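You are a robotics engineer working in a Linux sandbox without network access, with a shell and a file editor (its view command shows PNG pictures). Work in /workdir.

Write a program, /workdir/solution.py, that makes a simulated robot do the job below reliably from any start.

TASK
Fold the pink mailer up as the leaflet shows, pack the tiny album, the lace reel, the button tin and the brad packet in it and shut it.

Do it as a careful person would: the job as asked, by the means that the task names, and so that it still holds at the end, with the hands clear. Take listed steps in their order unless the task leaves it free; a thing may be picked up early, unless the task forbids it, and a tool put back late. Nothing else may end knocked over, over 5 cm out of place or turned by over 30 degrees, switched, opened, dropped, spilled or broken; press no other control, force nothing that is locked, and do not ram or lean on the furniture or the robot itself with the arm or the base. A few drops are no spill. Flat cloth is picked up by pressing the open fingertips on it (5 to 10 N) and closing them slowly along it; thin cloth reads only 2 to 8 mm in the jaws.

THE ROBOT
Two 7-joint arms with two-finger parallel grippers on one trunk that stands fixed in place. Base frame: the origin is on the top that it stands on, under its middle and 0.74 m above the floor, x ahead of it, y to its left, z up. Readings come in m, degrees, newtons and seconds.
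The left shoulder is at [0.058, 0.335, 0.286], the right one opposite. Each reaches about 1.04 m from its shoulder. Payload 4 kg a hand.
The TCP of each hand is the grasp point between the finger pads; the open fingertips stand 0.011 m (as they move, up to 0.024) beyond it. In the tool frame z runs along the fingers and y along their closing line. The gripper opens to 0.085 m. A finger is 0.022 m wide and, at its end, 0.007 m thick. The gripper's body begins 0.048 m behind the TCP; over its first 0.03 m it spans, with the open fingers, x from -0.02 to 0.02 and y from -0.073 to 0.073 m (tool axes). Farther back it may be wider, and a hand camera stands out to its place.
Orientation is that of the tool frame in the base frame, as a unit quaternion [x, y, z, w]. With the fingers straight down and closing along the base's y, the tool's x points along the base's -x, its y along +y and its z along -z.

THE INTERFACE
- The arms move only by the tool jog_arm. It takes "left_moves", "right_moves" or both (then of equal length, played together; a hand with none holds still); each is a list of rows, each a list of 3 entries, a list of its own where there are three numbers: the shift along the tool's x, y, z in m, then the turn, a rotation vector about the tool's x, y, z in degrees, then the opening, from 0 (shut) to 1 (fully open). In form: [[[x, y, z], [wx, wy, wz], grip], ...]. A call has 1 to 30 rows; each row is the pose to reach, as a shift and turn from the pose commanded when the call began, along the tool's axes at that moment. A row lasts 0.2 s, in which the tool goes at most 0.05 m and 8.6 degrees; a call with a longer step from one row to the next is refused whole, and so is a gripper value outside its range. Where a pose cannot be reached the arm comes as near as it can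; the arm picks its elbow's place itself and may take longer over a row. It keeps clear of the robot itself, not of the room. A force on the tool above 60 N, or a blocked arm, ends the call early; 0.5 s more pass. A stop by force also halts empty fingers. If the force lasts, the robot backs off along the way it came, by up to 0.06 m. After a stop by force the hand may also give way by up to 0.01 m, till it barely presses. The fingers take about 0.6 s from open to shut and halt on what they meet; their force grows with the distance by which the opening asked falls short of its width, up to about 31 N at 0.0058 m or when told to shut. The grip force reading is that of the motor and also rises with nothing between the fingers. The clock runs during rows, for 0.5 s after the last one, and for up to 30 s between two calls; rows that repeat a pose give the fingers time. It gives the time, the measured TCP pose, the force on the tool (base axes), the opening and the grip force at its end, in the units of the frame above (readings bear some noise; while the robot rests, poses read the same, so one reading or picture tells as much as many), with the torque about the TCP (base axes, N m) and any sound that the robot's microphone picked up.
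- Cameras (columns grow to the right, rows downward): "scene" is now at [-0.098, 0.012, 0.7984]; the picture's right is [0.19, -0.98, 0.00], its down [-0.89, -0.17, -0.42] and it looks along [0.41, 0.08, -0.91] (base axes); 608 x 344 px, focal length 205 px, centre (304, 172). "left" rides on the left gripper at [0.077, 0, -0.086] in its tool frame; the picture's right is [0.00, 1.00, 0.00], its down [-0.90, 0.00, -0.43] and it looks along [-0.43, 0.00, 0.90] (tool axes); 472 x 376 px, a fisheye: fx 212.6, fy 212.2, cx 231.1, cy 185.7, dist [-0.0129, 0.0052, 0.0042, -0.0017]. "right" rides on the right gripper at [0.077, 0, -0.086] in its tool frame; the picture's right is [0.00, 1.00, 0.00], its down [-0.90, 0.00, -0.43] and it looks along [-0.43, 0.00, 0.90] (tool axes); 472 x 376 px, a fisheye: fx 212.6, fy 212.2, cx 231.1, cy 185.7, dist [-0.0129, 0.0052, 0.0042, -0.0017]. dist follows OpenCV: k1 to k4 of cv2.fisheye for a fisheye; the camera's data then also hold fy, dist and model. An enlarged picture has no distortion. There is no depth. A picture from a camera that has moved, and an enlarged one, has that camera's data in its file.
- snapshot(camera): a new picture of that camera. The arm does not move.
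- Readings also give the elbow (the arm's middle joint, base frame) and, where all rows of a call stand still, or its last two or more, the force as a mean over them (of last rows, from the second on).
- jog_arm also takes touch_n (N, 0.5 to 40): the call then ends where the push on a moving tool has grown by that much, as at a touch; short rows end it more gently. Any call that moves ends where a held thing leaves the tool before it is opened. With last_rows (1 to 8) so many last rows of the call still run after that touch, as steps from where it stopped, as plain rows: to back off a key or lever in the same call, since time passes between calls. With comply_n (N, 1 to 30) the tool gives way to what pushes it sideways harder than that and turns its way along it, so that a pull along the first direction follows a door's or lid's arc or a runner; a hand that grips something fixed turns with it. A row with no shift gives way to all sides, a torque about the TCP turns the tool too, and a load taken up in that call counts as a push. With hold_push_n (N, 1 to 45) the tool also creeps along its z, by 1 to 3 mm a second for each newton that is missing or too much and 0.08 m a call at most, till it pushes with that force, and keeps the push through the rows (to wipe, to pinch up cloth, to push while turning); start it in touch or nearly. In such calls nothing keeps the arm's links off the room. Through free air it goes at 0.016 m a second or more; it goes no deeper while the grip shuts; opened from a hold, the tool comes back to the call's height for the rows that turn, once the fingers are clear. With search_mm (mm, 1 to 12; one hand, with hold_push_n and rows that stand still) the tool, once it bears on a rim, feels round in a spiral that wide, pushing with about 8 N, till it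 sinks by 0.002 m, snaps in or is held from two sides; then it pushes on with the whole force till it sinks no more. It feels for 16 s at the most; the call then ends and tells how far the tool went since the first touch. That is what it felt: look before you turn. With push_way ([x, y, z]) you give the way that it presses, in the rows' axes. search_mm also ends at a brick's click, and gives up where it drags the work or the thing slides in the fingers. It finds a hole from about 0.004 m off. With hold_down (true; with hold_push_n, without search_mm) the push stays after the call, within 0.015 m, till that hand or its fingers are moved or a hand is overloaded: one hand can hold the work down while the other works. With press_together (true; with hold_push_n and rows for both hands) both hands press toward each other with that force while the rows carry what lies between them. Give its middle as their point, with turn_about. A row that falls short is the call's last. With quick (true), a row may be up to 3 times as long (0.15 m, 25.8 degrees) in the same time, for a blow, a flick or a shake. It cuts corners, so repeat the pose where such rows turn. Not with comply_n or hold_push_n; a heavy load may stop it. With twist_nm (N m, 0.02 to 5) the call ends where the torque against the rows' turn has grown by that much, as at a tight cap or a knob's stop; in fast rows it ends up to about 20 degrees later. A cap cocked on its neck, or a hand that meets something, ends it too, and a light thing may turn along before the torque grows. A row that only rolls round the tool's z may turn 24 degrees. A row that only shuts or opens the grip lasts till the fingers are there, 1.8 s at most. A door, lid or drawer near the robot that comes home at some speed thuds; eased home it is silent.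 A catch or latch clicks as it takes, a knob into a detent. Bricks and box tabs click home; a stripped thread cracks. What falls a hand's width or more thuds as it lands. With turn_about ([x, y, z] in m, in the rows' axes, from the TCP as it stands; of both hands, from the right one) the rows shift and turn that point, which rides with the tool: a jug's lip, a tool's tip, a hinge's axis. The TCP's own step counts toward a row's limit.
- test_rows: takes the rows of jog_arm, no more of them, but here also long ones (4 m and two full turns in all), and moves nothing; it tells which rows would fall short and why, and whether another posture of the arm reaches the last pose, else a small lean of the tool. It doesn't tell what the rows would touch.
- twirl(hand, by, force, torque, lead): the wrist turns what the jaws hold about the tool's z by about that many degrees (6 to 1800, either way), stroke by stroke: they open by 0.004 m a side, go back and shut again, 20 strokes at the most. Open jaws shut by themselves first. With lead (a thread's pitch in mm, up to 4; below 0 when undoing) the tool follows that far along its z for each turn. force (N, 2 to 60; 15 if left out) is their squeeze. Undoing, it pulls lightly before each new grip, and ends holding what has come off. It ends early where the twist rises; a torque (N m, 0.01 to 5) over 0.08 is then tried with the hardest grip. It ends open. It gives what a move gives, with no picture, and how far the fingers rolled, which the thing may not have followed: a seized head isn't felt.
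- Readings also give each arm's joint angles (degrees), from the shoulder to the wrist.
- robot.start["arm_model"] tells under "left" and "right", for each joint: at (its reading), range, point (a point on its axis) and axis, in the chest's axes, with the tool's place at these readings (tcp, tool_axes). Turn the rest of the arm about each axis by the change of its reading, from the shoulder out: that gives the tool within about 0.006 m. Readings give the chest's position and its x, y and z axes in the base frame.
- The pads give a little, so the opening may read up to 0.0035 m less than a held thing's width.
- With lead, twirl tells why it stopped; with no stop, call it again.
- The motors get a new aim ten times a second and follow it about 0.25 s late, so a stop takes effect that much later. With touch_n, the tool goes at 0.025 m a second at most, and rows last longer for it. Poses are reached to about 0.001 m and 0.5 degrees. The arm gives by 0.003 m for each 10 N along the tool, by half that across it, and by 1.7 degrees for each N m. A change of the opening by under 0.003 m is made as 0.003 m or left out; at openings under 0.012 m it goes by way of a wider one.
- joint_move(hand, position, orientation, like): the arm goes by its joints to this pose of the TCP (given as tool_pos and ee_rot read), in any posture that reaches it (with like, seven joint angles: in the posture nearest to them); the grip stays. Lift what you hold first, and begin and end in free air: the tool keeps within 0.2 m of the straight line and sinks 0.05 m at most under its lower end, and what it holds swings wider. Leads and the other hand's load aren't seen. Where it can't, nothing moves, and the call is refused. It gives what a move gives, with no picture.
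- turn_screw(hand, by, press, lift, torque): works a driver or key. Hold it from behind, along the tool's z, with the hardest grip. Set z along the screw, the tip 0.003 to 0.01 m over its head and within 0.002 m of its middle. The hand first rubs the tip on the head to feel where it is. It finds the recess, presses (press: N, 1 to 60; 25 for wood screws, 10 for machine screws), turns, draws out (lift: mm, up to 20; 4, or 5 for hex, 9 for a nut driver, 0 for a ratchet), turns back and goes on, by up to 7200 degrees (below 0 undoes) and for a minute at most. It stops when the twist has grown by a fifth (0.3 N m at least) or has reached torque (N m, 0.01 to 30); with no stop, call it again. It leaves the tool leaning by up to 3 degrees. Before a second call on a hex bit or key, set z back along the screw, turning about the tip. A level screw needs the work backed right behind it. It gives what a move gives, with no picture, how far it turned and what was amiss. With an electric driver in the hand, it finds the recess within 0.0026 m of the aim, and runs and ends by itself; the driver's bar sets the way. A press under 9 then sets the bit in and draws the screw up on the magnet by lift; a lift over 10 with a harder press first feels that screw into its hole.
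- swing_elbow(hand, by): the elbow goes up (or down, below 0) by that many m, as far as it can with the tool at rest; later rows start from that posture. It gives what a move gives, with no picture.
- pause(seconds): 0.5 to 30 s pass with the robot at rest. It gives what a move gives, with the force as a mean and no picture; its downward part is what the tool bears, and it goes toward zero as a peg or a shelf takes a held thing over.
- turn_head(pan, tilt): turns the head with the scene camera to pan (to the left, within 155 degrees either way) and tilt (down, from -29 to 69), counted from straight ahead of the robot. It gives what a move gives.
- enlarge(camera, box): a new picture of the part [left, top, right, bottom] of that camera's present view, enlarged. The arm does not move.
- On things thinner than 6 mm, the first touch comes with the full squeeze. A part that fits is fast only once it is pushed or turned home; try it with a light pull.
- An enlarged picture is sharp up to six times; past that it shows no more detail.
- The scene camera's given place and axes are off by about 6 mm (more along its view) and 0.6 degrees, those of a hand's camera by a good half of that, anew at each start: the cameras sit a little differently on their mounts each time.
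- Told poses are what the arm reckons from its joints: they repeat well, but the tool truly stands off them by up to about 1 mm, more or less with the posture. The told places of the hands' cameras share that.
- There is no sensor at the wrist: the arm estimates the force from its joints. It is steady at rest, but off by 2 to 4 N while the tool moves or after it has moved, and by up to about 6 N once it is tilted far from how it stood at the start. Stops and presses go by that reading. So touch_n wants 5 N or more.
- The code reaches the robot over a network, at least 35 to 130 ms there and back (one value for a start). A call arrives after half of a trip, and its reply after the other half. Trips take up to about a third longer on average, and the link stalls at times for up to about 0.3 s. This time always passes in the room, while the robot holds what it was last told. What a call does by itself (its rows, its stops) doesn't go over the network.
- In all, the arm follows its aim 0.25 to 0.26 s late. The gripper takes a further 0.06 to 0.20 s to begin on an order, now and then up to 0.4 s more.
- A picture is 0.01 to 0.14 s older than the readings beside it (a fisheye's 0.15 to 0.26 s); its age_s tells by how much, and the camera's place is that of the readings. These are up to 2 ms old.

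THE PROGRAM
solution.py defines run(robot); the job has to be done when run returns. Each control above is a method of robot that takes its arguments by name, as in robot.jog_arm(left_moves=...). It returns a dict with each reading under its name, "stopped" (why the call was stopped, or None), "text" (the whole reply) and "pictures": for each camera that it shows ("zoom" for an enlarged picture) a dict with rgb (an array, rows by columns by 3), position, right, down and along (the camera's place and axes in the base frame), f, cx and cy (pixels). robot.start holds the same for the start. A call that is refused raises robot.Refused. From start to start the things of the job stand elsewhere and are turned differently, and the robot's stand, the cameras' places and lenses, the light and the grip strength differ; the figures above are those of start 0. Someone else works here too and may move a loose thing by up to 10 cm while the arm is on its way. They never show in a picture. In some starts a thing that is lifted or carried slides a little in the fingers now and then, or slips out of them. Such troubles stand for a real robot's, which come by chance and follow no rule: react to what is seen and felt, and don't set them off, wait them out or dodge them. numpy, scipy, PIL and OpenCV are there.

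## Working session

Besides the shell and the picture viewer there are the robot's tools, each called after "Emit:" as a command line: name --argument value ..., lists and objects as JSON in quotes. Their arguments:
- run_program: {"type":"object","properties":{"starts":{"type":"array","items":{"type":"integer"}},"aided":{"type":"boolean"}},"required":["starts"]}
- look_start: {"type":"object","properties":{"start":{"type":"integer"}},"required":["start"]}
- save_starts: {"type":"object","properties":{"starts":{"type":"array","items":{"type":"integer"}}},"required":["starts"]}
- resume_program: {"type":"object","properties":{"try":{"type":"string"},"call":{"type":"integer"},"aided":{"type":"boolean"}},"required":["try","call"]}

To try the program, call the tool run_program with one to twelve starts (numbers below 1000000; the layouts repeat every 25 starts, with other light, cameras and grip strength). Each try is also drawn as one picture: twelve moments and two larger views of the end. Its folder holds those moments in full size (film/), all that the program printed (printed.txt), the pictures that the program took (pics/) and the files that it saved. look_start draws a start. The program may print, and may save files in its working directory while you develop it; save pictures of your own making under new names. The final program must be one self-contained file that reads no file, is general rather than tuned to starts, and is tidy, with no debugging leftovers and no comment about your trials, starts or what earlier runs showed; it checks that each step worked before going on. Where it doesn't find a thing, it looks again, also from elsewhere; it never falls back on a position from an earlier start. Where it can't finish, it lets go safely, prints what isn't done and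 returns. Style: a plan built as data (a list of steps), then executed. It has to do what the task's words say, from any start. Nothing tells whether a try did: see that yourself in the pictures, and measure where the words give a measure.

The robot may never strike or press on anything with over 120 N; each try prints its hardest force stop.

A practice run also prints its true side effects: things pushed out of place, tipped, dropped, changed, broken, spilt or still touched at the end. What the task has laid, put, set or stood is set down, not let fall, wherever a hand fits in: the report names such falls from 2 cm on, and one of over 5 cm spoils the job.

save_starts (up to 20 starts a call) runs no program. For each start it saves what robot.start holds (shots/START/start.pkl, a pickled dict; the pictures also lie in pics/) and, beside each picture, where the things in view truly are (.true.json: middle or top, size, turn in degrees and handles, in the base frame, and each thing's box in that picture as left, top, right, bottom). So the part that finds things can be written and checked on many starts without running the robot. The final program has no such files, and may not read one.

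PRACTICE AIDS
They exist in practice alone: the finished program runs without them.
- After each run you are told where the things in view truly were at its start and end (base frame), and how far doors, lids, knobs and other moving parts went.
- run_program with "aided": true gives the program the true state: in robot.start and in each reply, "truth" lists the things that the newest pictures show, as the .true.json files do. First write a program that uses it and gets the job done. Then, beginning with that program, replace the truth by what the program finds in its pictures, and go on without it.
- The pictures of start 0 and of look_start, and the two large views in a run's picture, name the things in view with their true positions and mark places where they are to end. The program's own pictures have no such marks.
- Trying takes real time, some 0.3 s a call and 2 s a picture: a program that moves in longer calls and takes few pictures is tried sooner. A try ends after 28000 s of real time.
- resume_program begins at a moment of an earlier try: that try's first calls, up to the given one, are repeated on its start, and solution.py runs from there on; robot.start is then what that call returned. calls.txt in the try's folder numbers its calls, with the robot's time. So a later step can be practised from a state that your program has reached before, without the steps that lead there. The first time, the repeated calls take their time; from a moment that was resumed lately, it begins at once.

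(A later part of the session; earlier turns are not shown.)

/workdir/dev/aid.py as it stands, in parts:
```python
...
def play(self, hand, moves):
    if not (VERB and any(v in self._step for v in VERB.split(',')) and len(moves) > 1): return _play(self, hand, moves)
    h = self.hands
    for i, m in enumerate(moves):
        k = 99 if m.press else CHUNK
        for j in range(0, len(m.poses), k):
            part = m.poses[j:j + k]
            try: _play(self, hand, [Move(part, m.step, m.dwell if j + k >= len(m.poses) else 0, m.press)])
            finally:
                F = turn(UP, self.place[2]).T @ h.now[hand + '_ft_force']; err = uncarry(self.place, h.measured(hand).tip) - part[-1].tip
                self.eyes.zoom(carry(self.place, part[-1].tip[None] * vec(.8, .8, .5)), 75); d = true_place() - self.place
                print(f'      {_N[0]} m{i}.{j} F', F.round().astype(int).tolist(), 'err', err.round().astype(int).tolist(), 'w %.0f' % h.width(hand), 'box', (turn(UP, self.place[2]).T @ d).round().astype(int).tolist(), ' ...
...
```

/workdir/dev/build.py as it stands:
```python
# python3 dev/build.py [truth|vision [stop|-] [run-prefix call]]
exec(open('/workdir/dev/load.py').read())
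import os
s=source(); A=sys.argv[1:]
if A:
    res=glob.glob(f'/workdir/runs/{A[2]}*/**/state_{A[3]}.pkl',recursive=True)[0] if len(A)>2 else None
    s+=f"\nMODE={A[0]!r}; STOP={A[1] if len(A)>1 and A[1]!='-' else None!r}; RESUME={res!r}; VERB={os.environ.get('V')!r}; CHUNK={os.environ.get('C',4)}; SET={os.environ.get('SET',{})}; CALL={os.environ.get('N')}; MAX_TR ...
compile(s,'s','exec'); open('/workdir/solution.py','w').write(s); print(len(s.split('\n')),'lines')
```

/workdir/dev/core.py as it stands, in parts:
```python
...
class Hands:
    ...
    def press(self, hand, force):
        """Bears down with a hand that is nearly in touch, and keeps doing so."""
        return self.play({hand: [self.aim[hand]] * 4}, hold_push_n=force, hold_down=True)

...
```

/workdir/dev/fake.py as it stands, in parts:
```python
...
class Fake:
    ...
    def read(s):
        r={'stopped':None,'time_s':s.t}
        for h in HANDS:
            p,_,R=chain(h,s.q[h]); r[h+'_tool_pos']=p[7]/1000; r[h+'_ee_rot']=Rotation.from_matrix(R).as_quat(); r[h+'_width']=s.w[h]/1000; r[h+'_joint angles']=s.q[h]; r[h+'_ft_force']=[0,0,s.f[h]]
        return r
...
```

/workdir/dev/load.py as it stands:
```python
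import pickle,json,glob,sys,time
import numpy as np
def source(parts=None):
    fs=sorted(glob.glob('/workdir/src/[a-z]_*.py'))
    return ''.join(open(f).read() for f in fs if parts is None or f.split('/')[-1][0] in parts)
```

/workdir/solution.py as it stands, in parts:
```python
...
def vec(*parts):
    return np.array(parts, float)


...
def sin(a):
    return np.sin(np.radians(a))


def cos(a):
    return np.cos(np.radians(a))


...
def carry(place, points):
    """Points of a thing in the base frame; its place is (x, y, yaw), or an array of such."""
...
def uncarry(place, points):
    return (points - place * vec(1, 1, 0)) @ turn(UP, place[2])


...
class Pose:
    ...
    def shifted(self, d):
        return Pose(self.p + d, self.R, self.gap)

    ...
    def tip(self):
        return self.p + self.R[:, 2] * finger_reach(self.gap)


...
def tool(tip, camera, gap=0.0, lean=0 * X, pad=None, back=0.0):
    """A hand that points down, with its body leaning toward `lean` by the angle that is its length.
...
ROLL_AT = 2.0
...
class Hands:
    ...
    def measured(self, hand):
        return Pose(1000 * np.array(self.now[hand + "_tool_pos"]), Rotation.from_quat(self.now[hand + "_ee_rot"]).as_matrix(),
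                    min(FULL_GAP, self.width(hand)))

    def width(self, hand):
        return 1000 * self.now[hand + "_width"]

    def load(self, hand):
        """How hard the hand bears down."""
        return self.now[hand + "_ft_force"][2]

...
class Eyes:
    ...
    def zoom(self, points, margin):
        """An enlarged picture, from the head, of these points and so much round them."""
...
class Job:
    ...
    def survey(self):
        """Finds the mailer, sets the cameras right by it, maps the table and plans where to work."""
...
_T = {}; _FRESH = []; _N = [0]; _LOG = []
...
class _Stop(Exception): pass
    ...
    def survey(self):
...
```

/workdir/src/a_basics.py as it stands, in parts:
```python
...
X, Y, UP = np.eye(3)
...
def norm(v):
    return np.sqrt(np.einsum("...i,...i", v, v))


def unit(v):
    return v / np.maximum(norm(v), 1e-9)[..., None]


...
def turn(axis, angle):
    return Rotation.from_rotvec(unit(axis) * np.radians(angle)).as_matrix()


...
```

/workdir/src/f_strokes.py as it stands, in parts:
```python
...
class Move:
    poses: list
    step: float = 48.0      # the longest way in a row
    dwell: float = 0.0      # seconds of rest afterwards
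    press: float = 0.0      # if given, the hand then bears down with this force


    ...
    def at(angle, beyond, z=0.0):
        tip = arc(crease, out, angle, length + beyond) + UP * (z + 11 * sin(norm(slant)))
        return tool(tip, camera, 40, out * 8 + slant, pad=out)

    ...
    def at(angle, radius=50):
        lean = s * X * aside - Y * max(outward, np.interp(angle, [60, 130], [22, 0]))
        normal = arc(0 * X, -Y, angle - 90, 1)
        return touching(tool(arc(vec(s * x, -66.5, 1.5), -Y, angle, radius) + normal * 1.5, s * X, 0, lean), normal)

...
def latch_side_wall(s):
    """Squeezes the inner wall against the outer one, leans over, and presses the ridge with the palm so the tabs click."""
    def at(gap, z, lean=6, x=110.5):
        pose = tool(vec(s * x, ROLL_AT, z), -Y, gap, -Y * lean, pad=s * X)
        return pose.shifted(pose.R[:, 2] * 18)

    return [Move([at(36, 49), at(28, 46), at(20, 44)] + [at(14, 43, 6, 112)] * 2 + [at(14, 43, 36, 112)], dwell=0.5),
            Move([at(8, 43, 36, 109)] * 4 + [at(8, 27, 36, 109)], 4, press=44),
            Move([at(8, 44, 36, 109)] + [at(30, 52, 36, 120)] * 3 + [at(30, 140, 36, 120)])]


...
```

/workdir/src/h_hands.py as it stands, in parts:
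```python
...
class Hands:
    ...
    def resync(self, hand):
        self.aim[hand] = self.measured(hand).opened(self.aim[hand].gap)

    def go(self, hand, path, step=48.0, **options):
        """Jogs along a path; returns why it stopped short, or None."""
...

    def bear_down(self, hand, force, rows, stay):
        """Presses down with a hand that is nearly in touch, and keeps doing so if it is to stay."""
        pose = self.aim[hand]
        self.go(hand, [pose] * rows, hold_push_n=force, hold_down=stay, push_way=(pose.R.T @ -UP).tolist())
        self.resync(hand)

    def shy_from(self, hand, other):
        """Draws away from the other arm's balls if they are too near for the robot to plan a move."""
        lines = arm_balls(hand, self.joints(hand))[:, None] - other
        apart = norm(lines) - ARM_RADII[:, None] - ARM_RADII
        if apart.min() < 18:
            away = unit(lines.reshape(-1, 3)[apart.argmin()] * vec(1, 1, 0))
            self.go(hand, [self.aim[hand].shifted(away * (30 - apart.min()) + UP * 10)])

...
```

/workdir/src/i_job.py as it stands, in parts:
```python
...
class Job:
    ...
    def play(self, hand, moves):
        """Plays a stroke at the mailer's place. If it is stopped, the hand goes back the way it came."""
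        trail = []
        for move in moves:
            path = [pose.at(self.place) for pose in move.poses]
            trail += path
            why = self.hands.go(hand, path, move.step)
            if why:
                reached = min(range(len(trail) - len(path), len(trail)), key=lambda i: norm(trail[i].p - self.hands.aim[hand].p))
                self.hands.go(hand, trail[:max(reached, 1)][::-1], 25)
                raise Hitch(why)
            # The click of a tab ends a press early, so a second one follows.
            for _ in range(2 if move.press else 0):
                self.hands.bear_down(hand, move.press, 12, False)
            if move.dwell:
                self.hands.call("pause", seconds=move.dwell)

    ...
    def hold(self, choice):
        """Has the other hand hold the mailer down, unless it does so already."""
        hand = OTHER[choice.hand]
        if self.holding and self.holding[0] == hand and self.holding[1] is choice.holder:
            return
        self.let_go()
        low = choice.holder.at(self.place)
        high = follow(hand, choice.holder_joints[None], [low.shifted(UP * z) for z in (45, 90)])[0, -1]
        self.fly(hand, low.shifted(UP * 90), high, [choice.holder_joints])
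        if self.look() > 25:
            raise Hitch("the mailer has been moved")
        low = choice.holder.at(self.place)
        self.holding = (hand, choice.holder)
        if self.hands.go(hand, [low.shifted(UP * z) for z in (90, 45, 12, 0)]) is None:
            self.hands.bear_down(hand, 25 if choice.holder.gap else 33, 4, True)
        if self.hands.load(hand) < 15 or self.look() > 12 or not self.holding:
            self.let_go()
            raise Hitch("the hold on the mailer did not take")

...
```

Emit:
resume_program --try "078_start21" --call 147 --aided true

```text
start 21: the program ran to its end; ended at 426 s after 26 calls; force stops 0; side effects: none; picture: runs/083_start21/film.png
truly, at the start (base frame, m): pink mailer middle [0.358, -0.247, 0.002], turned 144.0 degrees; tiny album middle [0.344, 0.155, 0.014], turned 118.0 degrees; pink mailer inside top [0.355, -0.25, 0.003], turned 144.0 degrees; lace reel middle [0.308, 0.232, 0.014], turned 115.0 degrees; button tin middle [0.435, 0.197, 0.014], turned 107.0 degrees; brad packet middle [0.4, 0.271, 0.013], turned 111.0 degrees; pink mailer left front ear middle [0.524, -0.248, 0.002], turned to -0.0 degrees (shut 90.0, open 0.0); pink mailer front wall middle [0.416, -0.167, 0.002], turned to 0.0 degrees (shut 90.0, open 0.0); pink mailer left outer wall middle [0.471, -0.33, 0.002], turned to 0.0 degrees (shut 90.0, open 0.0); pink mailer left wall top middle [0.5, -0.352, 0.002], turned to 0.0 degrees (shut 90.0, open 0.0); pink mailer left inner wall middle [0.528, -0.373, 0.002], turned to 0.0 degrees (shut 90.0, open 0.0); wooden goods platter middle [0.372, 0.212, 0.005], turned 115.0 degrees; pink mailer left back ear middle [0.408, -0.405, 0.002], turned to 0.0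 degrees (shut 90.0, open 0.0); pink mailer right front ear middle [0.307, -0.088, 0.002], turned to -0.0 degrees (shut 90.0, open 0.0); pink mailer back wall middle [0.299, -0.326, 0.002], turned to -0.0 degrees (shut 90.0, open 0.0); pink mailer right outer wall middle [0.244, -0.163, 0.002], turned to 0.0 degrees (shut 90.0, open 0.0)
truly, at the end (base frame, m): pink mailer middle [0.476, -0.321, 0.002], turned -80.0 degrees; tiny album middle [0.344, 0.155, 0.014], turned 118.0 degrees; pink mailer inside top [0.48, -0.32, 0.003], turned -80.0 degrees; lace reel middle [0.308, 0.232, 0.014], turned 115.0 degrees; button tin middle [0.435, 0.197, 0.014], turned 107.0 degrees; brad packet middle [0.4, 0.271, 0.013], turned 111.0 degrees; pink mailer tuck flap middle [0.565, -0.306, 0.224], turned to -0.7 degrees (shut 90.0, open 0.0); pink mailer right lid wing middle [0.576, -0.427, 0.132], turned to 0.1 degrees (shut 90.0, open 0.0); pink mailer lid middle [0.555, -0.307, 0.131], turned to 0.3 degrees (shut 90.0, open 0.0); pink mailer right front ear middle [0.457, -0.432, 0.034], turned to 87.1 degrees (shut 90.0, open 0.0); pink mailer right back ear middle [0.534, -0.42, 0.036], turned to 84.8 degrees (shut 90.0, open 0.0); pink mailer left lid wing middle [0.534, -0.188, 0.132], turned to 1.0 degrees (shut 90.0, open 0.0); pink mailer front wall middle [0.409, -0.333, 0.034], turned to 87.6 degrees (shut 90.0, open 0.0); pink mailer back wall middle [0.545, -0.309, 0.034], turned to 83.6 degrees (shut 90.0, open 0.0); pink mailer left inner wall middle [0.455, -0.204, 0.071], turned to 70.3 degrees (shut 90.0, open 0.0); pink mailer right outer wall middle [0.5, -0.46, 0.002], turned to 0.1 degrees (shut 90.0, open 0.0)
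truly, parts that move: pink mailer left front ear turns from 90 (shut) to 0 (open) degrees: -0 at the start, -0 to 90 on the way, 86.9 at the end; pink mailer front wall turns from 90 (shut) to 0 (open) degrees: 0 at the start, 0 to 87.7 on the way, 87.6 at the end; pink mailer left outer wall turns from 90 (shut) to 0 (open) degrees: 0 at the start, 0 to 90.4 on the way, 51.7 at the end; pink mailer left wall top turns from 90 (shut) to 0 (open) degrees: 0 at the start, -0.1 to 69.1 on the way, 36.9 at the end; pink mailer left inner wall turns from 90 (shut) to 0 (open) degrees: 0 at the start, 0 to 122.9 on the way, 70.3 at the end; pink mailer left back ear turns from 90 (shut) to 0 (open) degrees: 0 at the start, 0 to 90 on the way, 84.9 at the end; pink mailer right front ear turns from 90 (shut) to 0 (open) degrees: -0 at the start, -0 to 87.1 on the way, 87.1 at the end; pink mailer back wall turns from 90 (shut) to 0 (open) degrees: -0 at the start, -0 to 83.6 on the way, 83.6 at the end
      153 m0.0 F [1, -1, -1] err [0, 0, 0] w 0 box [0, 0, 0] fw=88 bw=80 liw=22 rfe=87 rbe=85
      155 m1.0 F [-2, 0, -2] err [-1, 0, 0] w 0 box [0, 0, 0] fw=88 bw=80 lbe=85 low=36 lwt=9 liw=40 rfe=87 rbe=85
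      157 m1.8 F [0, 0, 1] err [0, 0, 1] w 0 box [0, 0, 0] fw=88 bw=80 lbe=88 low=82 lwt=10 liw=44 rfe=87 rbe=85
      159 m2.0 F [1, 3, 2] err [0, 0, 1] w 47 box [0, 0, 0] fw=88 bw=81 lfe=90 lbe=89 low=89 lwt=13 liw=122 rfe=87 rbe=85
      162 m3.0 F [3, -3, 0] err [3, -3, 0] w 14 box [0, 2, -1] fw=88 bw=82 lfe=90 lbe=90 low=90 lwt=50 liw=122 rfe=87 rbe=85
        F 164 [-12.0, 16.0, 44.0] z 16.5 w 11.2 
        F 165 [-11.0, 16.0, 45.0] z 16.1 w 11.2 
      166 m4.0 F [-17, -8, 45] err [2, 0, 4] w 11 box [1, 3, -1] fw=88 bw=84 lfe=90 lbe=90 low=90 lwt=69 liw=108 rfe=87 rbe=85
      168 m5.0 F [0, -1, -1] err [-2, -2, -31] w 30 box [1, 3, -1] fw=88 lfe=87 lbe=85 low=52 lwt=37 liw=70 rfe=87 rbe=85
#148 t=423 rlsi L39 w0 -> 52 moved [3, 0, -1] fw=88 bw=84 lfe=87 rfe=87 rbe=85
Stopped: could not roll the left side in.
Not done: roll the left side in; hook the right inner wall up; roll the right side in; pack the tiny album; pack the lace reel; pack the button tin; pack the brad packet; bend the tuck; fold the left wing in; fold the right wing in; shut the lid
```

```bash
cd /workdir; python3 - <<'E'
p='src/f_strokes.py'; s=open(p).read()
s=s.replace('''    press: float = 0.0      # if given, the hand then bears down with this force''','''    press: tuple = None     # if given, the hand then presses with this force''')
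s=s.replace("4, press=44),","4, press=44 * unit(s * X - 4 * UP)),")
s=s.replace('''[at(30, 52, 36, 120)] * 3 + [at(30, 140, 36, 120)])]''','''[at(36, 52, 36, 120)] * 3 + [at(36, 145, 36, 120)])]''')
s=s.replace('''presses the ridge with the palm so the tabs click."""''','''presses the ridge with the palm so the tabs click.

    The press is aimed a little outward, which keeps the inner pad on the wall as the arm gives.
    """''')
open(p,'w').write(s)
p='src/h_hands.py'; s=open(p).read()
a=s.index('    def bear_down'); b=s.index('    def shy_from')
s=s[:a]+'''    def press(self, hand, force, rows, stay):
        """Presses with a hand that is nearly in touch, and keeps doing so if it is to stay."""
        pose = self.aim[hand]
        self.go(hand, [pose] * rows, hold_push_n=float(norm(force)), hold_down=stay, push_way=(pose.R.T @ unit(force)).tolist())
        self.resync(hand)

'''+s[b:]
open(p,'w').write(s)
p='src/i_job.py'; s=open(p).read()
s=s.replace('''            for _ in range(2 if move.press else 0):
                self.hands.bear_down(hand, move.press, 12, False)''','''            for _ in range(0 if move.press is None else 2):
                self.hands.press(hand, turn(UP, self.place[2]) @ move.press, 12, False)''')
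s=s.replace("self.hands.bear_down(hand, 25 if choice.holder.gap else 33, 4, True)","self.hands.press(hand, -UP * (25 if choice.holder.gap else 33), 4, True)")
open(p,'w').write(s)
p='dev/aid.py'; s=open(p).read()
s=s.replace("k = 99 if m.press else CHUNK","k = 99 if m.press is not None else CHUNK")
open(p,'w').write(s)
E
V=roll C=8 T=1 N=147 python3 dev/build.py truth 1 078_start21 147
```

```text
1791 lines
```

Emit:
resume_program --try "078_start21" --call 147 --aided true

```text
start 21: the program ran to its end; ended at 427 s after 26 calls; force stops 0; side effects: none; picture: runs/084_start21/film.png
truly, at the start (base frame, m): pink mailer middle [0.358, -0.247, 0.002], turned 144.0 degrees; tiny album middle [0.344, 0.155, 0.014], turned 118.0 degrees; pink mailer inside top [0.355, -0.25, 0.003], turned 144.0 degrees; lace reel middle [0.308, 0.232, 0.014], turned 115.0 degrees; button tin middle [0.435, 0.197, 0.014], turned 107.0 degrees; brad packet middle [0.4, 0.271, 0.013], turned 111.0 degrees; pink mailer left front ear middle [0.524, -0.248, 0.002], turned to -0.0 degrees (shut 90.0, open 0.0); pink mailer front wall middle [0.416, -0.167, 0.002], turned to 0.0 degrees (shut 90.0, open 0.0); pink mailer left outer wall middle [0.471, -0.33, 0.002], turned to 0.0 degrees (shut 90.0, open 0.0); pink mailer left wall top middle [0.5, -0.352, 0.002], turned to 0.0 degrees (shut 90.0, open 0.0); pink mailer left inner wall middle [0.528, -0.373, 0.002], turned to 0.0 degrees (shut 90.0, open 0.0); wooden goods platter middle [0.372, 0.212, 0.005], turned 115.0 degrees; pink mailer left back ear middle [0.408, -0.405, 0.002], turned to 0.0 degrees (shut 90.0, open 0.0); pink mailer right front ear middle [0.307, -0.088, 0.002], turned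 to -0.0 degrees (shut 90.0, open 0.0); pink mailer back wall middle [0.299, -0.326, 0.002], turned to -0.0 degrees (shut 90.0, open 0.0); pink mailer right outer wall middle [0.244, -0.163, 0.002], turned to 0.0 degrees (shut 90.0, open 0.0)
truly, at the end (base frame, m): pink mailer middle [0.476, -0.321, 0.002], turned -80.0 degrees; tiny album middle [0.344, 0.155, 0.014], turned 118.0 degrees; pink mailer inside top [0.48, -0.32, 0.003], turned -80.0 degrees; lace reel middle [0.308, 0.232, 0.014], turned 115.0 degrees; button tin middle [0.435, 0.197, 0.014], turned 107.0 degrees; brad packet middle [0.4, 0.271, 0.013], turned 111.0 degrees; pink mailer tuck flap middle [0.566, -0.306, 0.224], turned to -0.7 degrees (shut 90.0, open 0.0); pink mailer right lid wing middle [0.576, -0.427, 0.132], turned to 0.1 degrees (shut 90.0, open 0.0); pink mailer lid middle [0.555, -0.307, 0.131], turned to 0.3 degrees (shut 90.0, open 0.0); pink mailer right front ear middle [0.457, -0.432, 0.034], turned to 87.1 degrees (shut 90.0, open 0.0); pink mailer right back ear middle [0.534, -0.42, 0.036], turned to 84.8 degrees (shut 90.0, open 0.0); pink mailer left lid wing middle [0.535, -0.188, 0.132], turned to 1.0 degrees (shut 90.0, open 0.0); pink mailer front wall middle [0.409, -0.332, 0.034], turned to 87.7 degrees (shut 90.0, open 0.0); pink mailer back wall middle [0.545, -0.309, 0.034], turned to 83.6 degrees (shut 90.0, open 0.0); pink mailer right outer wall middle [0.5, -0.46, 0.002], turned to 0.1 degrees (shut 90.0, open 0.0); pink mailer left inner wall middle [0.456, -0.203, 0.071], turned to 70.4 degrees (shut 90.0, open 0.0)
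truly, parts that move: pink mailer left front ear turns from 90 (shut) to 0 (open) degrees: -0 at the start, -0 to 90 on the way, 86.9 at the end; pink mailer front wall turns from 90 (shut) to 0 (open) degrees: 0 at the start, 0 to 87.7 on the way, 87.7 at the end; pink mailer left outer wall turns from 90 (shut) to 0 (open) degrees: 0 at the start, 0 to 90.4 on the way, 51.4 at the end; pink mailer left wall top turns from 90 (shut) to 0 (open) degrees: 0 at the start, -0.1 to 69.5 on the way, 36.7 at the end; pink mailer left inner wall turns from 90 (shut) to 0 (open) degrees: 0 at the start, 0 to 123.2 on the way, 70.4 at the end; pink mailer left back ear turns from 90 (shut) to 0 (open) degrees: 0 at the start, 0 to 90 on the way, 84.9 at the end; pink mailer right front ear turns from 90 (shut) to 0 (open) degrees: -0 at the start, -0 to 87.1 on the way, 87.1 at the end; pink mailer back wall turns from 90 (shut) to 0 (open) degrees: -0 at the start, -0 to 83.6 on the way, 83.6 at the end
      153 m0.0 F [1, 0, -2] err [0, 0, -1] w 0 box [0, 0, 0] fw=88 bw=80 liw=22 rfe=87 rbe=85
      155 m1.0 F [-2, 0, -2] err [0, 0, 1] w 0 box [0, 0, 0] fw=88 bw=80 lbe=85 low=34 lwt=9 liw=43 rfe=87 rbe=85
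      157 m1.8 F [-1, 1, -2] err [0, 0, 0] w 0 box [0, 0, 0] fw=88 bw=80 lbe=88 low=82 lwt=10 liw=45 rfe=87 rbe=85
      159 m2.0 F [2, 0, 2] err [0, 0, 1] w 47 box [0, 0, 0] fw=88 bw=81 lfe=90 lbe=90 low=89 lwt=13 liw=123 rfe=87 rbe=85
      162 m3.0 F [4, -3, 0] err [2, -3, 1] w 14 box [0, 3, -1] fw=88 bw=82 lfe=90 lbe=90 low=90 lwt=50 liw=122 rfe=87 rbe=85
        F 164 [-7.0, 4.0, 47.0] z 16.1 w 10.4 
        F 165 [-6.0, 2.0, 46.0] z 15.7 w 10.4 
      166 m4.0 F [-3, -6, 46] err [1, -1, 3] w 10 box [1, 3, -1] fw=88 bw=84 lfe=90 lbe=90 low=90 lwt=70 liw=110 rfe=87 rbe=85
      168 m5.0 F [0, -2, -1] err [-7, -2, -35] w 36 box [1, 3, -1] fw=88 lfe=87 lbe=85 low=51 lwt=37 liw=70 rfe=87 rbe=85
#148 t=423 rlsi L38 w0 -> 52 moved [3, 0, -1] fw=88 bw=84 lfe=87 rfe=87 rbe=85
Stopped: could not roll the left side in.
Not done: roll the left side in; hook the right inner wall up; roll the right side in; pack the tiny album; pack the lace reel; pack the button tin; pack the brad packet; bend the tuck; fold the left wing in; fold the right wing in; shut the lid
```

```bash
cd /workdir; grep -l "click" runs/*/printed.txt | tr '\n' ' '; echo; ls -la dev/e*.py | awk '{print $5,$7,$8,$9}' | tr '\n' ';'; for r in $(grep -l "click" runs/*/printed.txt | head -4); do echo "== $r"; cut -c1-230 $r | tail -32; done
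```

```text
runs/065_start13/printed.txt runs/068_start13/printed.txt runs/078_start13/printed.txt runs/078_start20/printed.txt runs/079_start21/printed.txt runs/080_start21/printed.txt runs/081_start21/printed.txt runs/082_start21/printed.txt 
924 24 19:10 dev/e1.py;1282 24 20:24 dev/e10.py;1049 24 20:28 dev/e11.py;1224 24 20:38 dev/e12.py;683 24 20:43 dev/e13.py;1720 24 20:46 dev/e14.py;785 24 20:58 dev/e15.py;3700 24 21:04 dev/e16.py;694 24 21:09 dev/e17.py;1513 24 21:15 dev/e18.py;2238 24 21:33 dev/e19.py;867 24 19:22 dev/e2.py;1626 24 21:35 dev/e20.py;1024 24 19:40 dev/e3.py;436 24 19:31 dev/e4.py;991 24 19:52 dev/e5.py;1704 24 20:05 dev/e6.py;785 24 20:11 dev/e7.py;644 24 20:15 dev/e8.py;1026 24 20:21 dev/e9.py;== runs/065_start13/printed.txt
(6, 12.2) bw=90 fw=91 liw=107 low=90 lwt=70 rbe=-18 rfe=-43 F [ 0 -5 24] err [ 1  0 11] [404, -140, 2] -89.0
(6, 9.5, 5.8) bw=90 fw=91 liw=110 low=90 lwt=70 rbe=-18 rfe=-43 F [ 0 -6 26] err [ 0  0 11] [404, -140, 2] -89.0
(2, 9.5) bw=90 fw=91 liw=110 low=90 lwt=70 rbe=-18 rfe=-43 F [-2 -7 34] err [ 0  0 15] [404, -140, 2] -89.0
(-2, 9.5) bw=90 fw=91 liw=110 low=90 lwt=70 rbe=-18 rfe=-43 F [-3 -9 40] err [ 0  0 18] [404, -140, 2] -89.0
   SOUND heard click, click
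   STOP stopped in row 2 (left hand): the held thing left the tool; the commanded pose is now the measured one
(-6, 9.5) bw=90 fw=91 liw=92 low=90 lwt=89 rbe=-18 rfe=-43 F [ 2 -4  3] err [0 0 0] [403, -140, 2] -89.0
   STOP stopped in row 2 (left hand): the held thing left the tool; the commanded pose is now the measured one
(-10, 9.5) bw=90 fw=91 liw=86 low=90 lwt=94 rbe=-18 rfe=-43 F [ 1 -2  4] err [0 0 0] [403, -139, 2] -88.0
12 bw=90 fw=91 liw=86 low=90 lwt=94 rbe=-18 rfe=-43 F [-11 -12  57] err [ 2 -1 24] [403, -139, 2] -88.0
up bw=90 fw=91 liw=88 low=90 lwt=92 rbe=-18 rfe=-43 F [0 2 2] err [ 0  1 -1] [403, -139, 2] -88.0
open bw=90 fw=91 liw=88 low=90 lwt=92 rbe=-18 rfe=-43 F [0 1 2] err [ 0  2 -1] [403, -139, 2] -88.0
up bw=90 fw=91 lfe=90 liw=88 low=90 lwt=92 rbe=-18 rfe=-43 F [1 0 1] err [ 1  0 -1] [403, -139, 2] -88.0
== runs/068_start13/printed.txt
(28, 10.9, 12.3) bw=86 fw=91 liw=90 low=90 lwt=89 rbe=90 rfe=90 riw=124 row=90 rwt=54 F [-3 -3 -2] err [-1 -3  0] [429, -14, 2] -90.0
(8, 9.5) bw=88 fw=91 liw=90 low=90 lwt=89 rbe=90 rfe=90 riw=110 row=90 rwt=70 F [ 0 -3 23] err [ 0  0 10] [429, -14, 2] -90.0
   SOUND heard click, click
(5, 9.5) bw=89 fw=91 liw=90 low=90 lwt=89 rbe=90 rfe=90 riw=100 row=90 rwt=81 F [ 0 -3 27] err [ 0  0 11] [429, -14, 2] -90.0
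open bw=89 fw=91 liw=90 low=90 lwt=89 rbe=90 rfe=90 riw=100 row=90 rwt=80 F [-3  1 -1] err [0 0 0] [429, -14, 2] -90.0
up bw=89 fw=91 liw=90 low=90 lwt=89 rfe=90 riw=100 rlw=87 row=90 rwt=80 F [-2  1 -1] err [ 0 -1  0] [429, -14, 2] -90.0
== runs/078_start13/printed.txt
#130 t=378 hliwu L94 w0 -> 21 moved [1, -1, 0] fw=87 bw=81 liw=21 rfe=88 rbe=86
      148 m0.0 F [3, -1, 2] err [0, 0, 0] w 0 box [0, 0, 0] fw=87 bw=81 liw=21 rfe=88 rbe=86
      150 m1.0 F [-2, -1, 1] err [0, 0, 0] w 0 box [0, 0, 0] fw=87 bw=81 lfe=86 low=36 lwt=9 liw=40 rfe=88 rbe=86
      152 m1.8 F [0, 0, 3] err [0, -1, 0] w 0 box [0, 0, 0] fw=87 bw=81 lfe=89 lbe=88 low=84 lwt=9 liw=42 rfe=88 rbe=86
      154 m2.0 F [2, 0, 2] err [0, 0, 1] w 46 box [0, 0, 0] fw=87 bw=81 lfe=90 lbe=89 low=89 lwt=14 liw=122 rfe=88 rbe=86
      157 m3.0 F [4, -1, 0] err [2, -2, 0] w 15 box [1, 6, -3] fw=87 bw=82 lfe=90 lbe=90 low=90 lwt=50 liw=123 rfe=88 rbe=86
      159 m4.0 F [-5, -3, 14] err [1, 0, 10] w 10 box [1, 6, -3] fw=87 bw=83 lfe=90 lbe=90 low=90 lwt=59 liw=120 rfe=88 rbe=86
      168 m5.0 F [-19, -6, 42] err [2, 0, 30] w 11 box [1, 6, -3] fw=87 bw=84 lfe=90 lbe=90 low=90 lwt=78 liw=102 rfe=88 rbe=86
   heard 169 click, click
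      170 m6.0 F [1, 1, 0] err [0, -1, 0] w 30 box [1, 6, -3] fw=88 bw=88 lfe=90 low=90 lwt=78 liw=101 rfe=88 rbe=86
#144 t=418 rlsi L42 w0 -> 90 moved [6, 0, -3] fw=88 bw=88 liw=101 rfe=88 rbe=86
#174 t=455 hriwu R90 w0 -> 20 moved [2, -7, -1] fw=88 bw=88 lwt=78 liw=101 riw=20
      194 m0.0 F [-1, 3, 0] err [0, 0, -1] w 0 box [0, 0, 0] fw=88 bw=88 lfe=90 lbe=90 low=90 lwt=78 liw=101 riw=20
      196 m1.0 F [0, 3, -1] err [0, -1, 0] w 0 box [1, 0, 0] fw=88 bw=88 lfe=90 lbe=90 low=90 lwt=78 liw=101 row=37 rwt=9 riw=39
      198 m1.8 F [0, 3, 1] err [-1, 0, 0] w 0 box [1, 0, 0] fw=88 lfe=90 lbe=90 low=90 lwt=78 liw=101 rfe=89 rwt=8 riw=38
      200 m2.0 F [-1, 3, 3] err [0, 0, 0] w 47 box [1, 1, 0] lfe=90 lbe=90 low=90 lwt=78 liw=101 rfe=89 rbe=89 row=87 rwt=14 riw=122
      204 m3.0 F [-2, 0, -3] err [0, -1, -2] w 15 box [3, 6, 3] lfe=90 lbe=90 low=90 lwt=78 liw=101 rfe=90 rbe=90 row=90 rwt=46 riw=126
      206 m4.0 F [2, -2, 20] err [3, 1, 9] w 10 box [3, 6, 3] lfe=90 lbe=90 low=90 lwt=78 liw=101 rfe=90 rbe=90 row=90 rwt=60 riw=120
   heard 210 click, click
      212 m5.0 F [0, -5, 47] err [3, 1, 29] w 11 box [3, 6, 3] lfe=90 lbe=90 low=90 lwt=78 liw=101 rfe=90 rbe=90 row=90 rwt=87 riw=93
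      214 m6.0 F [-2, 1, -2] err [0, 0, 0] w 30 box [3, 6, 3] fw=89 bw=89 lfe=90 lbe=90 low=90 lwt=78 liw=101 rwt=86 riw=93
#190 t=488 rrsi R14 w0 -> 90 moved [6, -2, 3] lwt=78 liw=101 riw=93
#216 t=527 pack the tiny album True [-0.1 -0.9] 0
#239 t=556 pack the lace reel True [-0.3  0.1] 76
#258 t=583 pack the button tin True [0.7 0.7] -76
#277 t=636 pack the brad packet True [ 0.1 -0.2] 0
#297 t=671 bt L58 w0 -> 63 moved [1, 0, 0] lw=-6 rwt=86 riw=93
#310 t=698 flwi L60 w0 -> 91 moved [0, 0, 0] t=63 rwt=86 riw=93
#319 t=732 frwi R49 w0 -> 13 moved [-8, -6, -5] lwt=78 liw=101 lw=92 riw=88 rw=13
#334 t=748 frwi R64 w0 -> 6 moved [4, -1, 0] lwt=79 liw=100 lw=92 rwt=92 rw=6
Stopped: could not fold the right wing in.
Not done: fold the right wing in; shut the lid
== runs/078_start20/printed.txt
#120 t=367 hliwu L83 w0 -> 23 moved [0, 0, 0] fw=88 bw=83 liw=23 rfe=87 rbe=86
      141 m0.0 F [-2, 1, -1] err [0, 0, 0] w 0 box [0, 0, 0] fw=88 bw=83 liw=23 rfe=87 rbe=86
      143 m1.0 F [-2, 2, -1] err [0, 0, 1] w 0 box [0, 0, 0] fw=88 bw=83 lfe=87 low=34 lwt=9 liw=43 rfe=87 rbe=86
      145 m1.8 F [-3, 3, 1] err [0, 0, 0] w 0 box [0, 0, 0] fw=88 bw=83 lfe=89 low=81 lwt=10 liw=47 rfe=87 rbe=86
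      147 m2.0 F [1, 1, 3] err [0, 0, 0] w 47 box [0, 0, 0] fw=88 bw=83 lfe=89 lbe=89 low=88 lwt=12 liw=124 rfe=87 rbe=86
      151 m3.0 F [2, 2, -1] err [2, 0, 0] w 13 box [0, 4, -1] fw=88 bw=84 lfe=90 lbe=90 low=90 lwt=51 liw=123 rfe=87 rbe=86
      153 m4.0 F [-4, 1, 17] err [0, 2, 9] w 10 box [0, 4, -1] fw=88 bw=84 lfe=90 lbe=90 low=90 lwt=60 liw=119 rfe=87 rbe=86
   heard 155 click, click
      160 m5.0 F [-7, -4, 45] err [0, 1, 29] w 10 box [0, 4, -1] fw=88 bw=88 lfe=90 lbe=90 low=90 lwt=91 liw=90 rfe=87 rbe=86
      162 m6.0 F [-3, 4, 1] err [0, 0, 0] w 30 box [0, 4, -1] fw=88 bw=88 lfe=90 low=90 lwt=90 liw=90 rfe=87 rbe=86
#135 t=407 rlsi L42 w0 -> 90 moved [4, 0, -1] fw=88 bw=88 rfe=87 rbe=86
#164 t=445 hriwu R46 w0 -> 23 moved [1, -1, 0] fw=88 bw=88 riw=23
#181 t=468 DRAG ('right', 1, 0) n2 to [472, 162, -90] miss [-1, 0, 0] bw=88 rfe=87 rbe=86
      204 m0.0 F [-1, -2, 0] err [0, -1, 0] w 0 box [0, 1, 0] fw=90 bw=88 lfe=90 lbe=90 low=90 lwt=89 liw=90 riw=23
      206 m1.0 F [2, -1, 0] err [0, 0, 1] w 0 box [0, 1, 0] fw=90 bw=88 lfe=90 lbe=90 low=90 lwt=89 liw=90 row=36 rwt=8 riw=42
      208 m1.8 F [2, -1, 1] err [0, 0, 1] w 0 box [0, 1, 0] fw=90 bw=88 lfe=90 lbe=90 low=90 lwt=89 liw=90 rwt=9 riw=43
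      210 m2.0 F [-1, 0, 2] err [-1, 0, 1] w 47 box [0, 1, 0] lfe=90 lbe=90 low=90 lwt=89 liw=90 rfe=89 rbe=89 row=87 rwt=11 riw=124
      213 m3.0 F [1, -4, 1] err [-1, -1, -1] w 13 box [0, 8, 3] lfe=90 lbe=90 low=90 lwt=89 liw=90 rfe=90 rbe=90 row=90 rwt=51 riw=124
      215 m4.0 F [6, -5, 19] err [1, 2, 9] w 10 box [0, 8, 3] lfe=90 lbe=90 low=90 lwt=89 liw=90 rfe=90 rbe=90 row=90 rwt=60 riw=120
   heard 220 click, click
      222 m5.0 F [7, -6, 46] err [0, 1, 30] w 11 box [0, 8, 3] lfe=90 lbe=90 low=90 lwt=89 liw=90 rfe=90 rbe=90 row=90 rwt=86 riw=95
      224 m6.0 F [0, 0, -1] err [0, 0, 0] w 30 box [0, 8, 3] fw=90 bw=89 lfe=90 lbe=90 low=90 lwt=89 liw=90 rwt=85 riw=94
#181 t=529 rrsi R42 w0 -> 90 moved [8, 0, 3] riw=94
#226 t=562 pack the tiny album True [-0.4 -0.7] 0
#245 t=594 pack the lace reel True [-0.3 -0.4] 1
#264 t=624 pack the button tin True [-0.3 -0.7] -31
#282 t=652 pack the brad packet True [ 0.2 -0. ] 0
#300 t=681 bt R66 w1 -> 63 moved [0, -1, 0] rw=-7
#311 t=713 flwi L39 w0 -> 93 moved [-1, 2, 1] lw=93 rwt=85 riw=95 rw=-7
#325 t=749 frwi R76 w0 -> 93 moved [0, -1, 0] lw=93 rwt=84 riw=95 rw=93
#339 t=797 sl L28 w0 -> 91 moved [1, 1, 0] rwt=84 riw=95 rw=93
The mailer is folded, packed and shut.
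```

```bash
cd /workdir; for r in 060 061 062 063 064 065; do echo "== $r"; sed 's/bw=9. fw=9. //; s/rbe=-1. rfe=-4. //; s/\[40.*$//' runs/${r}_start13/printed.txt | cut -c1-130 | tail -16; done; cat dev/e17.py
```

```text
== 060
(2, 9.2) lbe=90 lfe=90 liw=122 low=90 lwt=58 F [4 0 2] err [0 0 2] 
(4, 9.2) lbe=90 lfe=90 liw=121 low=90 lwt=59 F [ 3 -1  6] err [0 0 4] 
(6, 9.2) lbe=90 lfe=90 liw=120 low=90 lwt=59 F [ 2 -2 10] err [0 0 5] 
(9, 9.2) lbe=90 lfe=90 liw=120 low=90 lwt=60 F [ 0 -3 16] err [0 0 8] 
(12, 9.2) lbe=90 lfe=90 liw=120 low=90 lwt=60 F [-1 -4 22] err [ 0  0 11] 
open lbe=90 lfe=90 liw=121 low=90 lwt=53 F [ 2 -2  0] err [-1  0  0] 
open lbe=90 lfe=90 liw=116 low=89 lwt=46 F [ 1 -1  0] err [-1  0  0] 
up lbe=90 lfe=89 liw=77 low=52 lwt=31 rfe=-43 F [1 0 0] err [-1  1  0] 
== 061
(7, 9.2, 17.3) lfe=90 liw=121 low=90 lwt=58 F [4 0 0] err [0 0 0] 
(4, 9.2) lfe=90 liw=121 low=90 lwt=59 F [ 3 -1  6] err [0 0 4] 
(8, 9.2) lfe=90 liw=120 low=90 lwt=59 F [ 0 -3 14] err [0 0 8] 
(12, 9.2) lfe=90 liw=120 low=90 lwt=60 F [-1 -4 22] err [ 0  0 11] 
(16, 9.2) lfe=90 liw=120 low=90 lwt=60 F [ 1 -3 13] err [0 1 7] 
(20, 9.2) lfe=90 liw=119 low=90 lwt=60 F [ 1 -1 14] err [0 1 6] 
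(24, 9.2) lfe=90 liw=119 low=90 lwt=60 F [ 0  0 14] err [0 1 7] 
open lfe=90 liw=122 low=90 lwt=52 F [2 0 1] err [-1  0  0] 
open lfe=90 liw=115 low=89 lwt=48 F [2 1 0] err [0 0 1] 
up lfe=89 liw=77 low=52 lwt=33 F [1 1 0] err [-1  1  1] 
== 062
{'left inner wall': {'name': 'pink mailer left inner wall', 'centre': [0.401, -0.037, 0.038], 'handles': [[0.401, -0.038, 0.014]],
== 063
(13, 13.9) lfe=90 liw=122 low=90 lwt=55 F [ 3 -1  0] err [-1  0  0] 
   left [45, 44, -25, 112, -106, -41, 53] [419.0, 42.0, 128.0] [419.0, 27.0, 116.0]
   right [27, 36, 17, 126, -51, 25, -55] [349.0, 24.0, -57.0] [349.0, 19.0, -75.0]
(20, 13.9) lfe=90 liw=123 low=90 lwt=53 F [ 3 -1  2] err [0 0 2] 
(16, 13.9) lfe=90 liw=123 low=90 lwt=53 F [3 1 2] err [0 1 2] 
(13, 13.9) lfe=90 liw=123 low=90 lwt=54 F [ 3 -1  2] err [0 0 0] 
(10, 13.9) lfe=90 liw=123 low=90 lwt=54 F [ 4 -1  3] err [0 0 1] 
(7, 13.6) liw=122 low=90 lwt=56 F [ 2 -2  9] err [0 0 4] 
(4, 13.6) liw=117 low=90 lwt=61 F [ 2 -3 14] err [0 0 6] 
(1, 13.6) liw=112 low=90 lwt=65 F [ 0 -4 18] err [1 0 8] 
up lfe=90 liw=120 low=90 lwt=58 F [ 2 -2 -1] err [-1  0 -1] 
open lfe=90 liw=116 low=90 lwt=49 F [ 2 -1  0] err [-1  1  0] 
up lfe=89 liw=77 low=52 lwt=32 F [1 0 2] err [-1  1  0] 
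== 064
(13, 12.9) lfe=90 liw=121 low=90 lwt=56 F [ 3 -1  0] err [0 0 0] 
   left [61, 44, -10, 116, -96, -40, 35] [399.0, 41.0, 145.0] [399.0, 33.0, 143.0]
   right [27, 36, 17, 126, -51, 25, -55] [348.0, 24.0, -57.0] [348.0, 18.0, -74.0]
(20, 12.9) liw=123 low=90 lwt=53 F [ 4 -1  4] err [0 0 2] 
(16, 12.9) liw=122 low=90 lwt=54 F [ 4 -2  6] err [1 0 4] 
(12, 12.2) liw=119 low=90 lwt=58 F [ 2 -2 14] err [0 0 7] 
(8, 12.2) liw=108 low=90 lwt=69 F [ 1 -4 20] err [1 0 9] 
(4, 12.2) liw=108 low=90 lwt=70 F [ 0 -6 28] err [ 1  0 13] 
(0, 12.2) liw=108 low=90 lwt=70 F [-2 -7 36] err [ 1  0 16] 
(-4, 12.9) liw=108 low=90 lwt=70 F [-4 -8 42] err [ 2  0 20] 
up liw=118 low=90 lwt=61 F [ 2 -1  0] err [-1  0  0] 
open liw=110 low=89 lwt=53 F [ 2 -1  1] err [-1  0  0] 
up lfe=89 liw=77 low=52 lwt=36 F [1 0 1] err [-1  0  0] 
== 065
(6, 12.2) liw=107 low=90 lwt=70 F [ 0 -5 24] err [ 1  0 11] 
(6, 9.5, 5.8) liw=110 low=90 lwt=70 F [ 0 -6 26] err [ 0  0 11] 
(2, 9.5) liw=110 low=90 lwt=70 F [-2 -7 34] err [ 0  0 15] 
(-2, 9.5) liw=110 low=90 lwt=70 F [-3 -9 40] err [ 0  0 18] 
   SOUND heard click, click
   STOP stopped in row 2 (left hand): the held thing left the tool; the commanded pose is now the measured one
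(-6, 9.5) liw=92 low=90 lwt=89 F [ 2 -4  3] err [0 0 0] 
   STOP stopped in row 2 (left hand): the held thing left the tool; the commanded pose is now the measured one
(-10, 9.5) liw=86 low=90 lwt=94 F [ 1 -2  4] err [0 0 0] 
12 liw=86 low=90 lwt=94 F [-11 -12  57] err [ 2 -1 24] 
up liw=88 low=90 lwt=92 F [0 2 2] err [ 0  1 -1] 
open liw=88 low=90 lwt=92 F [0 1 2] err [ 0  2 -1] 
up lfe=90 liw=88 low=90 lwt=92 F [1 0 1] err [ 1  0 -1] 
def run(robot):
    d=Dbg(robot,dict(left=0,right=14)); h=d.h; F=d.see(); s=1; hand='right'; d.view=((s*110,0,50),35)
    pr=lambda g,z: F(tool(vec(s*105,5,z),Y,g,-Y*36))
    h.go(hand,[pr(8,28)]*4); rep(d,(28,round(h.width(hand),1),h.now['right_gripper_force']),hand)
    h.go(hand,[pr(8,12)],step=4)
    for z in range(8,-14,-3):
        h.go(hand,[pr(8,z)]*2); heard='heard' in h.now; rep(d,(z,round(h.width(hand),1)),hand)
        if heard or h.force(hand)[2]>52: break
    h.go(hand,[pr(30,25)]*3); rep(d,'open',hand)
    h.go(hand,[pr(30,100)]); rep(d,'up',hand)
    h.let_up('left'); h.go('left',[F(tool((-45,-8,120),-X,0,-X*10)),F(tool((-200,-8,150),-X,0,-X*10))]); d.zoom((0,0,60),70)
```

```bash
cd /workdir; cat > dev/x1.py <<'E'

def experiment(job):
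    h = job.hands; s = -1; hand = 'left'; P = job.place
    def at(gap, z, lean=36, x=105, roll=0):
        pose = tool(vec(s * x, ROLL_AT, z), -Y, gap, -Y * lean + s * X * roll)
        return pose.shifted(pose.R[:, 2] * 18).at(P)
    def rep(tag):
        F = turn(UP, P[2]).T @ h.now[hand + '_ft_force']; tip = uncarry(P, h.measured(hand).tip); w = h.width(hand); gf = h.now[hand + '_gripper_force']
        job.eyes.zoom(carry(P, vec(s * 100, 0, 30)[None]), 75)
        a, b, c = (_T['left ' + n]['now'] for n in ('outer wall', 'wall top', 'inner wall'))
        x = 108.4 + 64.8 * cos(a) + 6.8 * cos(a + b) + 65.6 * cos(a + b + c); z = 1.5 + 64.8 * sin(a) + 6.8 * sin(a + b) + 65.6 * sin(a + b + c)
        print(f'{tag} F{F.round().astype(int).tolist()} tip {tip[0]:.1f},{tip[2]:.1f} w{w:.1f} g{gf:.0f} {a:.1f}/{b:.1f}/{c:.1f} tab {x:.2f},{z:.2f} bw{_T["back wall"]["now"]:.0f}')
    def go(tag, *a, n=3, **k):
        why = h.go(hand, [at(*a, **k)] * n, 4); rep(f'{tag} {a} {k or ""}')
        if 'click' in h.heard: raise _Stop()
    h.aim[hand] = at(14, 43)
    SEQ(go)
def run(robot):
    job = Job(robot); job.survey()
    try: experiment(job)
    except _Stop: pass
E
V= N=162 python3 dev/build.py truth 1 078_start21 147; cat dev/x1.py >> solution.py; cat >> solution.py <<'E'
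def SEQ(go):
    for z in (34, 28, 22, 16): go('down', 14, z)
    for g in (11, 8, 5, 2, 0): go('gap', g, 16)
    for z in (10, 4): go('down', 0, z)
    for g in (5, 8, 11, 14): go('gap', g, 4)
E
```

```text
1791 lines
```

Emit:
resume_program --try "084_start21" --call 162 --aided true

```text
start 21: the program ran to its end; ended at 441 s after 32 calls; force stops 0; side effects: swap box is still touched; swap box left roll is still touched; picture: runs/085_start21/film.png
truly, at the start (base frame, m): pink mailer middle [0.358, -0.247, 0.002], turned 144.0 degrees; tiny album middle [0.344, 0.155, 0.014], turned 118.0 degrees; pink mailer inside top [0.355, -0.25, 0.003], turned 144.0 degrees; lace reel middle [0.308, 0.232, 0.014], turned 115.0 degrees; button tin middle [0.435, 0.197, 0.014], turned 107.0 degrees; brad packet middle [0.4, 0.271, 0.013], turned 111.0 degrees; pink mailer left front ear middle [0.524, -0.248, 0.002], turned to -0.0 degrees (shut 90.0, open 0.0); pink mailer front wall middle [0.416, -0.167, 0.002], turned to 0.0 degrees (shut 90.0, open 0.0); pink mailer left outer wall middle [0.471, -0.33, 0.002], turned to 0.0 degrees (shut 90.0, open 0.0); pink mailer left wall top middle [0.5, -0.352, 0.002], turned to 0.0 degrees (shut 90.0, open 0.0); pink mailer left inner wall middle [0.528, -0.373, 0.002], turned to 0.0 degrees (shut 90.0, open 0.0); wooden goods platter middle [0.372, 0.212, 0.005], turned 115.0 degrees; pink mailer left back ear middle [0.408, -0.405, 0.002], turned to 0.0 degrees (shut 90.0, open 0.0); pink mailer right front ear middle [0.307, -0.088, 0.002], turned to -0.0 degrees (shut 90.0, open 0.0); pink mailer back wall middle [0.299, -0.326, 0.002], turned to -0.0 degrees (shut 90.0, open 0.0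); pink mailer right outer wall middle [0.244, -0.163, 0.002], turned to 0.0 degrees (shut 90.0, open 0.0)
truly, at the end (base frame, m): pink mailer middle [0.477, -0.321, 0.002], turned -80.0 degrees; tiny album middle [0.344, 0.155, 0.014], turned 118.0 degrees; pink mailer inside top [0.481, -0.321, 0.003], turned -80.0 degrees; lace reel middle [0.308, 0.232, 0.014], turned 115.0 degrees; button tin middle [0.435, 0.197, 0.014], turned 107.0 degrees; brad packet middle [0.4, 0.271, 0.013], turned 111.0 degrees; pink mailer left inner wall middle [0.459, -0.221, 0.035], turned to 93.9 degrees (shut 90.0, open 0.0); pink mailer left outer wall middle [0.458, -0.214, 0.034], turned to 89.6 degrees (shut 90.0, open 0.0); pink mailer left front ear middle [0.422, -0.224, 0.034], turned to 89.6 degrees (shut 90.0, open 0.0); pink mailer left wall top middle [0.459, -0.218, 0.067], turned to 85.5 degrees (shut 90.0, open 0.0); pink mailer left back ear middle [0.496, -0.211, 0.034], turned to 89.6 degrees (shut 90.0, open 0.0); pink mailer right front ear middle [0.458, -0.433, 0.034], turned to 87.0 degrees (shut 90.0, open 0.0); pink mailer right back ear middle [0.533, -0.421, 0.034], turned to 84.8 degrees (shut 90.0, open 0.0); pink mailer front wall middle [0.41, -0.333, 0.034], turned to 88.1 degrees (shut 90.0, open 0.0); pink mailer right outer wall middle [0.501, -0.46, 0.002], turned to 0.1 degrees (shut 90.0, open 0.0); pink mailer back wall middle [0.543, -0.31, 0.034], turned to 87.9 degrees (shut 90.0, open 0.0)
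truly, parts that move: pink mailer left front ear turns from 90 (shut) to 0 (open) degrees: -0 at the start, -0 to 90.1 on the way, 89.6 at the end; pink mailer front wall turns from 90 (shut) to 0 (open) degrees: 0 at the start, 0 to 88.1 on the way, 88.1 at the end; pink mailer left outer wall turns from 90 (shut) to 0 (open) degrees: 0 at the start, 0 to 90.4 on the way, 89.6 at the end; pink mailer left wall top turns from 90 (shut) to 0 (open) degrees: 0 at the start, -0.1 to 86.6 on the way, 85.5 at the end; pink mailer left inner wall turns from 90 (shut) to 0 (open) degrees: 0 at the start, 0 to 123.2 on the way, 93.9 at the end; pink mailer left back ear turns from 90 (shut) to 0 (open) degrees: 0 at the start, 0 to 90.1 on the way, 89.6 at the end; pink mailer right front ear turns from 90 (shut) to 0 (open) degrees: -0 at the start, -0 to 87.1 on the way, 87 at the end; pink mailer back wall turns from 90 (shut) to 0 (open) degrees: -0 at the start, -0 to 87.9 on the way, 87.9 at the end
down (14, 34)  F[4, 0, -1] tip -104.7,20.1 w13.6 g2 90.4/54.9/121.6 tab 98.81,4.67 bw83
down (14, 28)  F[3, -1, 6] tip -104.4,18.9 w13.2 g0 90.4/56.4/120.1 tab 98.71,4.52 bw83
down (14, 22)  F[-2, -2, 14] tip -103.1,17.7 w13.2 g1 90.4/64.8/111.1 tab 97.54,3.69 bw83
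down (14, 16)  F[-4, -3, 21] tip -102.7,16.8 w13.6 g1 90.4/68.9/106.7 tab 97.01,3.26 bw84
gap (11, 16)  F[-4, -3, 21] tip -102.8,16.7 w13.6 g6 90.4/69.0/106.7 tab 97.12,3.24 bw84
gap (8, 16)  F[-4, -3, 22] tip -102.9,16.6 w13.2 g13 90.4/68.8/107.4 tab 97.70,3.23 bw84
gap (5, 16)  F[-4, -4, 22] tip -104.8,16.7 w10.0 g14 89.9/71.0/109.1 tab 102.09,2.92 bw84
gap (2, 16)  F[-5, -4, 22] tip -104.7,16.7 w10.0 g14 89.9/71.1/109.0 tab 102.08,2.91 bw84
gap (0, 16)  F[-5, -4, 22] tip -104.7,16.7 w9.6 g14 89.9/71.3/108.8 tab 102.08,2.89 bw84
down (0, 10)  F[-8, -6, 30] tip -104.7,16.4 w9.6 g14 89.9/74.0/106.2 tab 102.09,2.59 bw84
down (0, 4)  F[-13, -7, 39] tip -104.3,15.4 w10.0 g24 89.8/80.1/100.2 tab 102.05,1.89 bw84
gap (5, 4)  F[-13, -9, 35] tip -104.1,14.9 w10.0 g14 90.2/85.9/94.5 tab 102.08,1.17 bw88
gap (8, 4)  F[1, -1, 0] tip -104.5,15.1 w9.6 g2 89.6/86.6/93.8 tab 102.07,1.15 bw88
gap (11, 4)  F[1, 1, 0] tip -104.7,15.0 w11.2 g0 89.6/85.5/93.9 tab 100.93,1.29 bw88
gap (14, 4)  F[0, 1, 1] tip -104.7,14.9 w14.4 g0 89.6/85.5/93.9 tab 100.93,1.29 bw88
```

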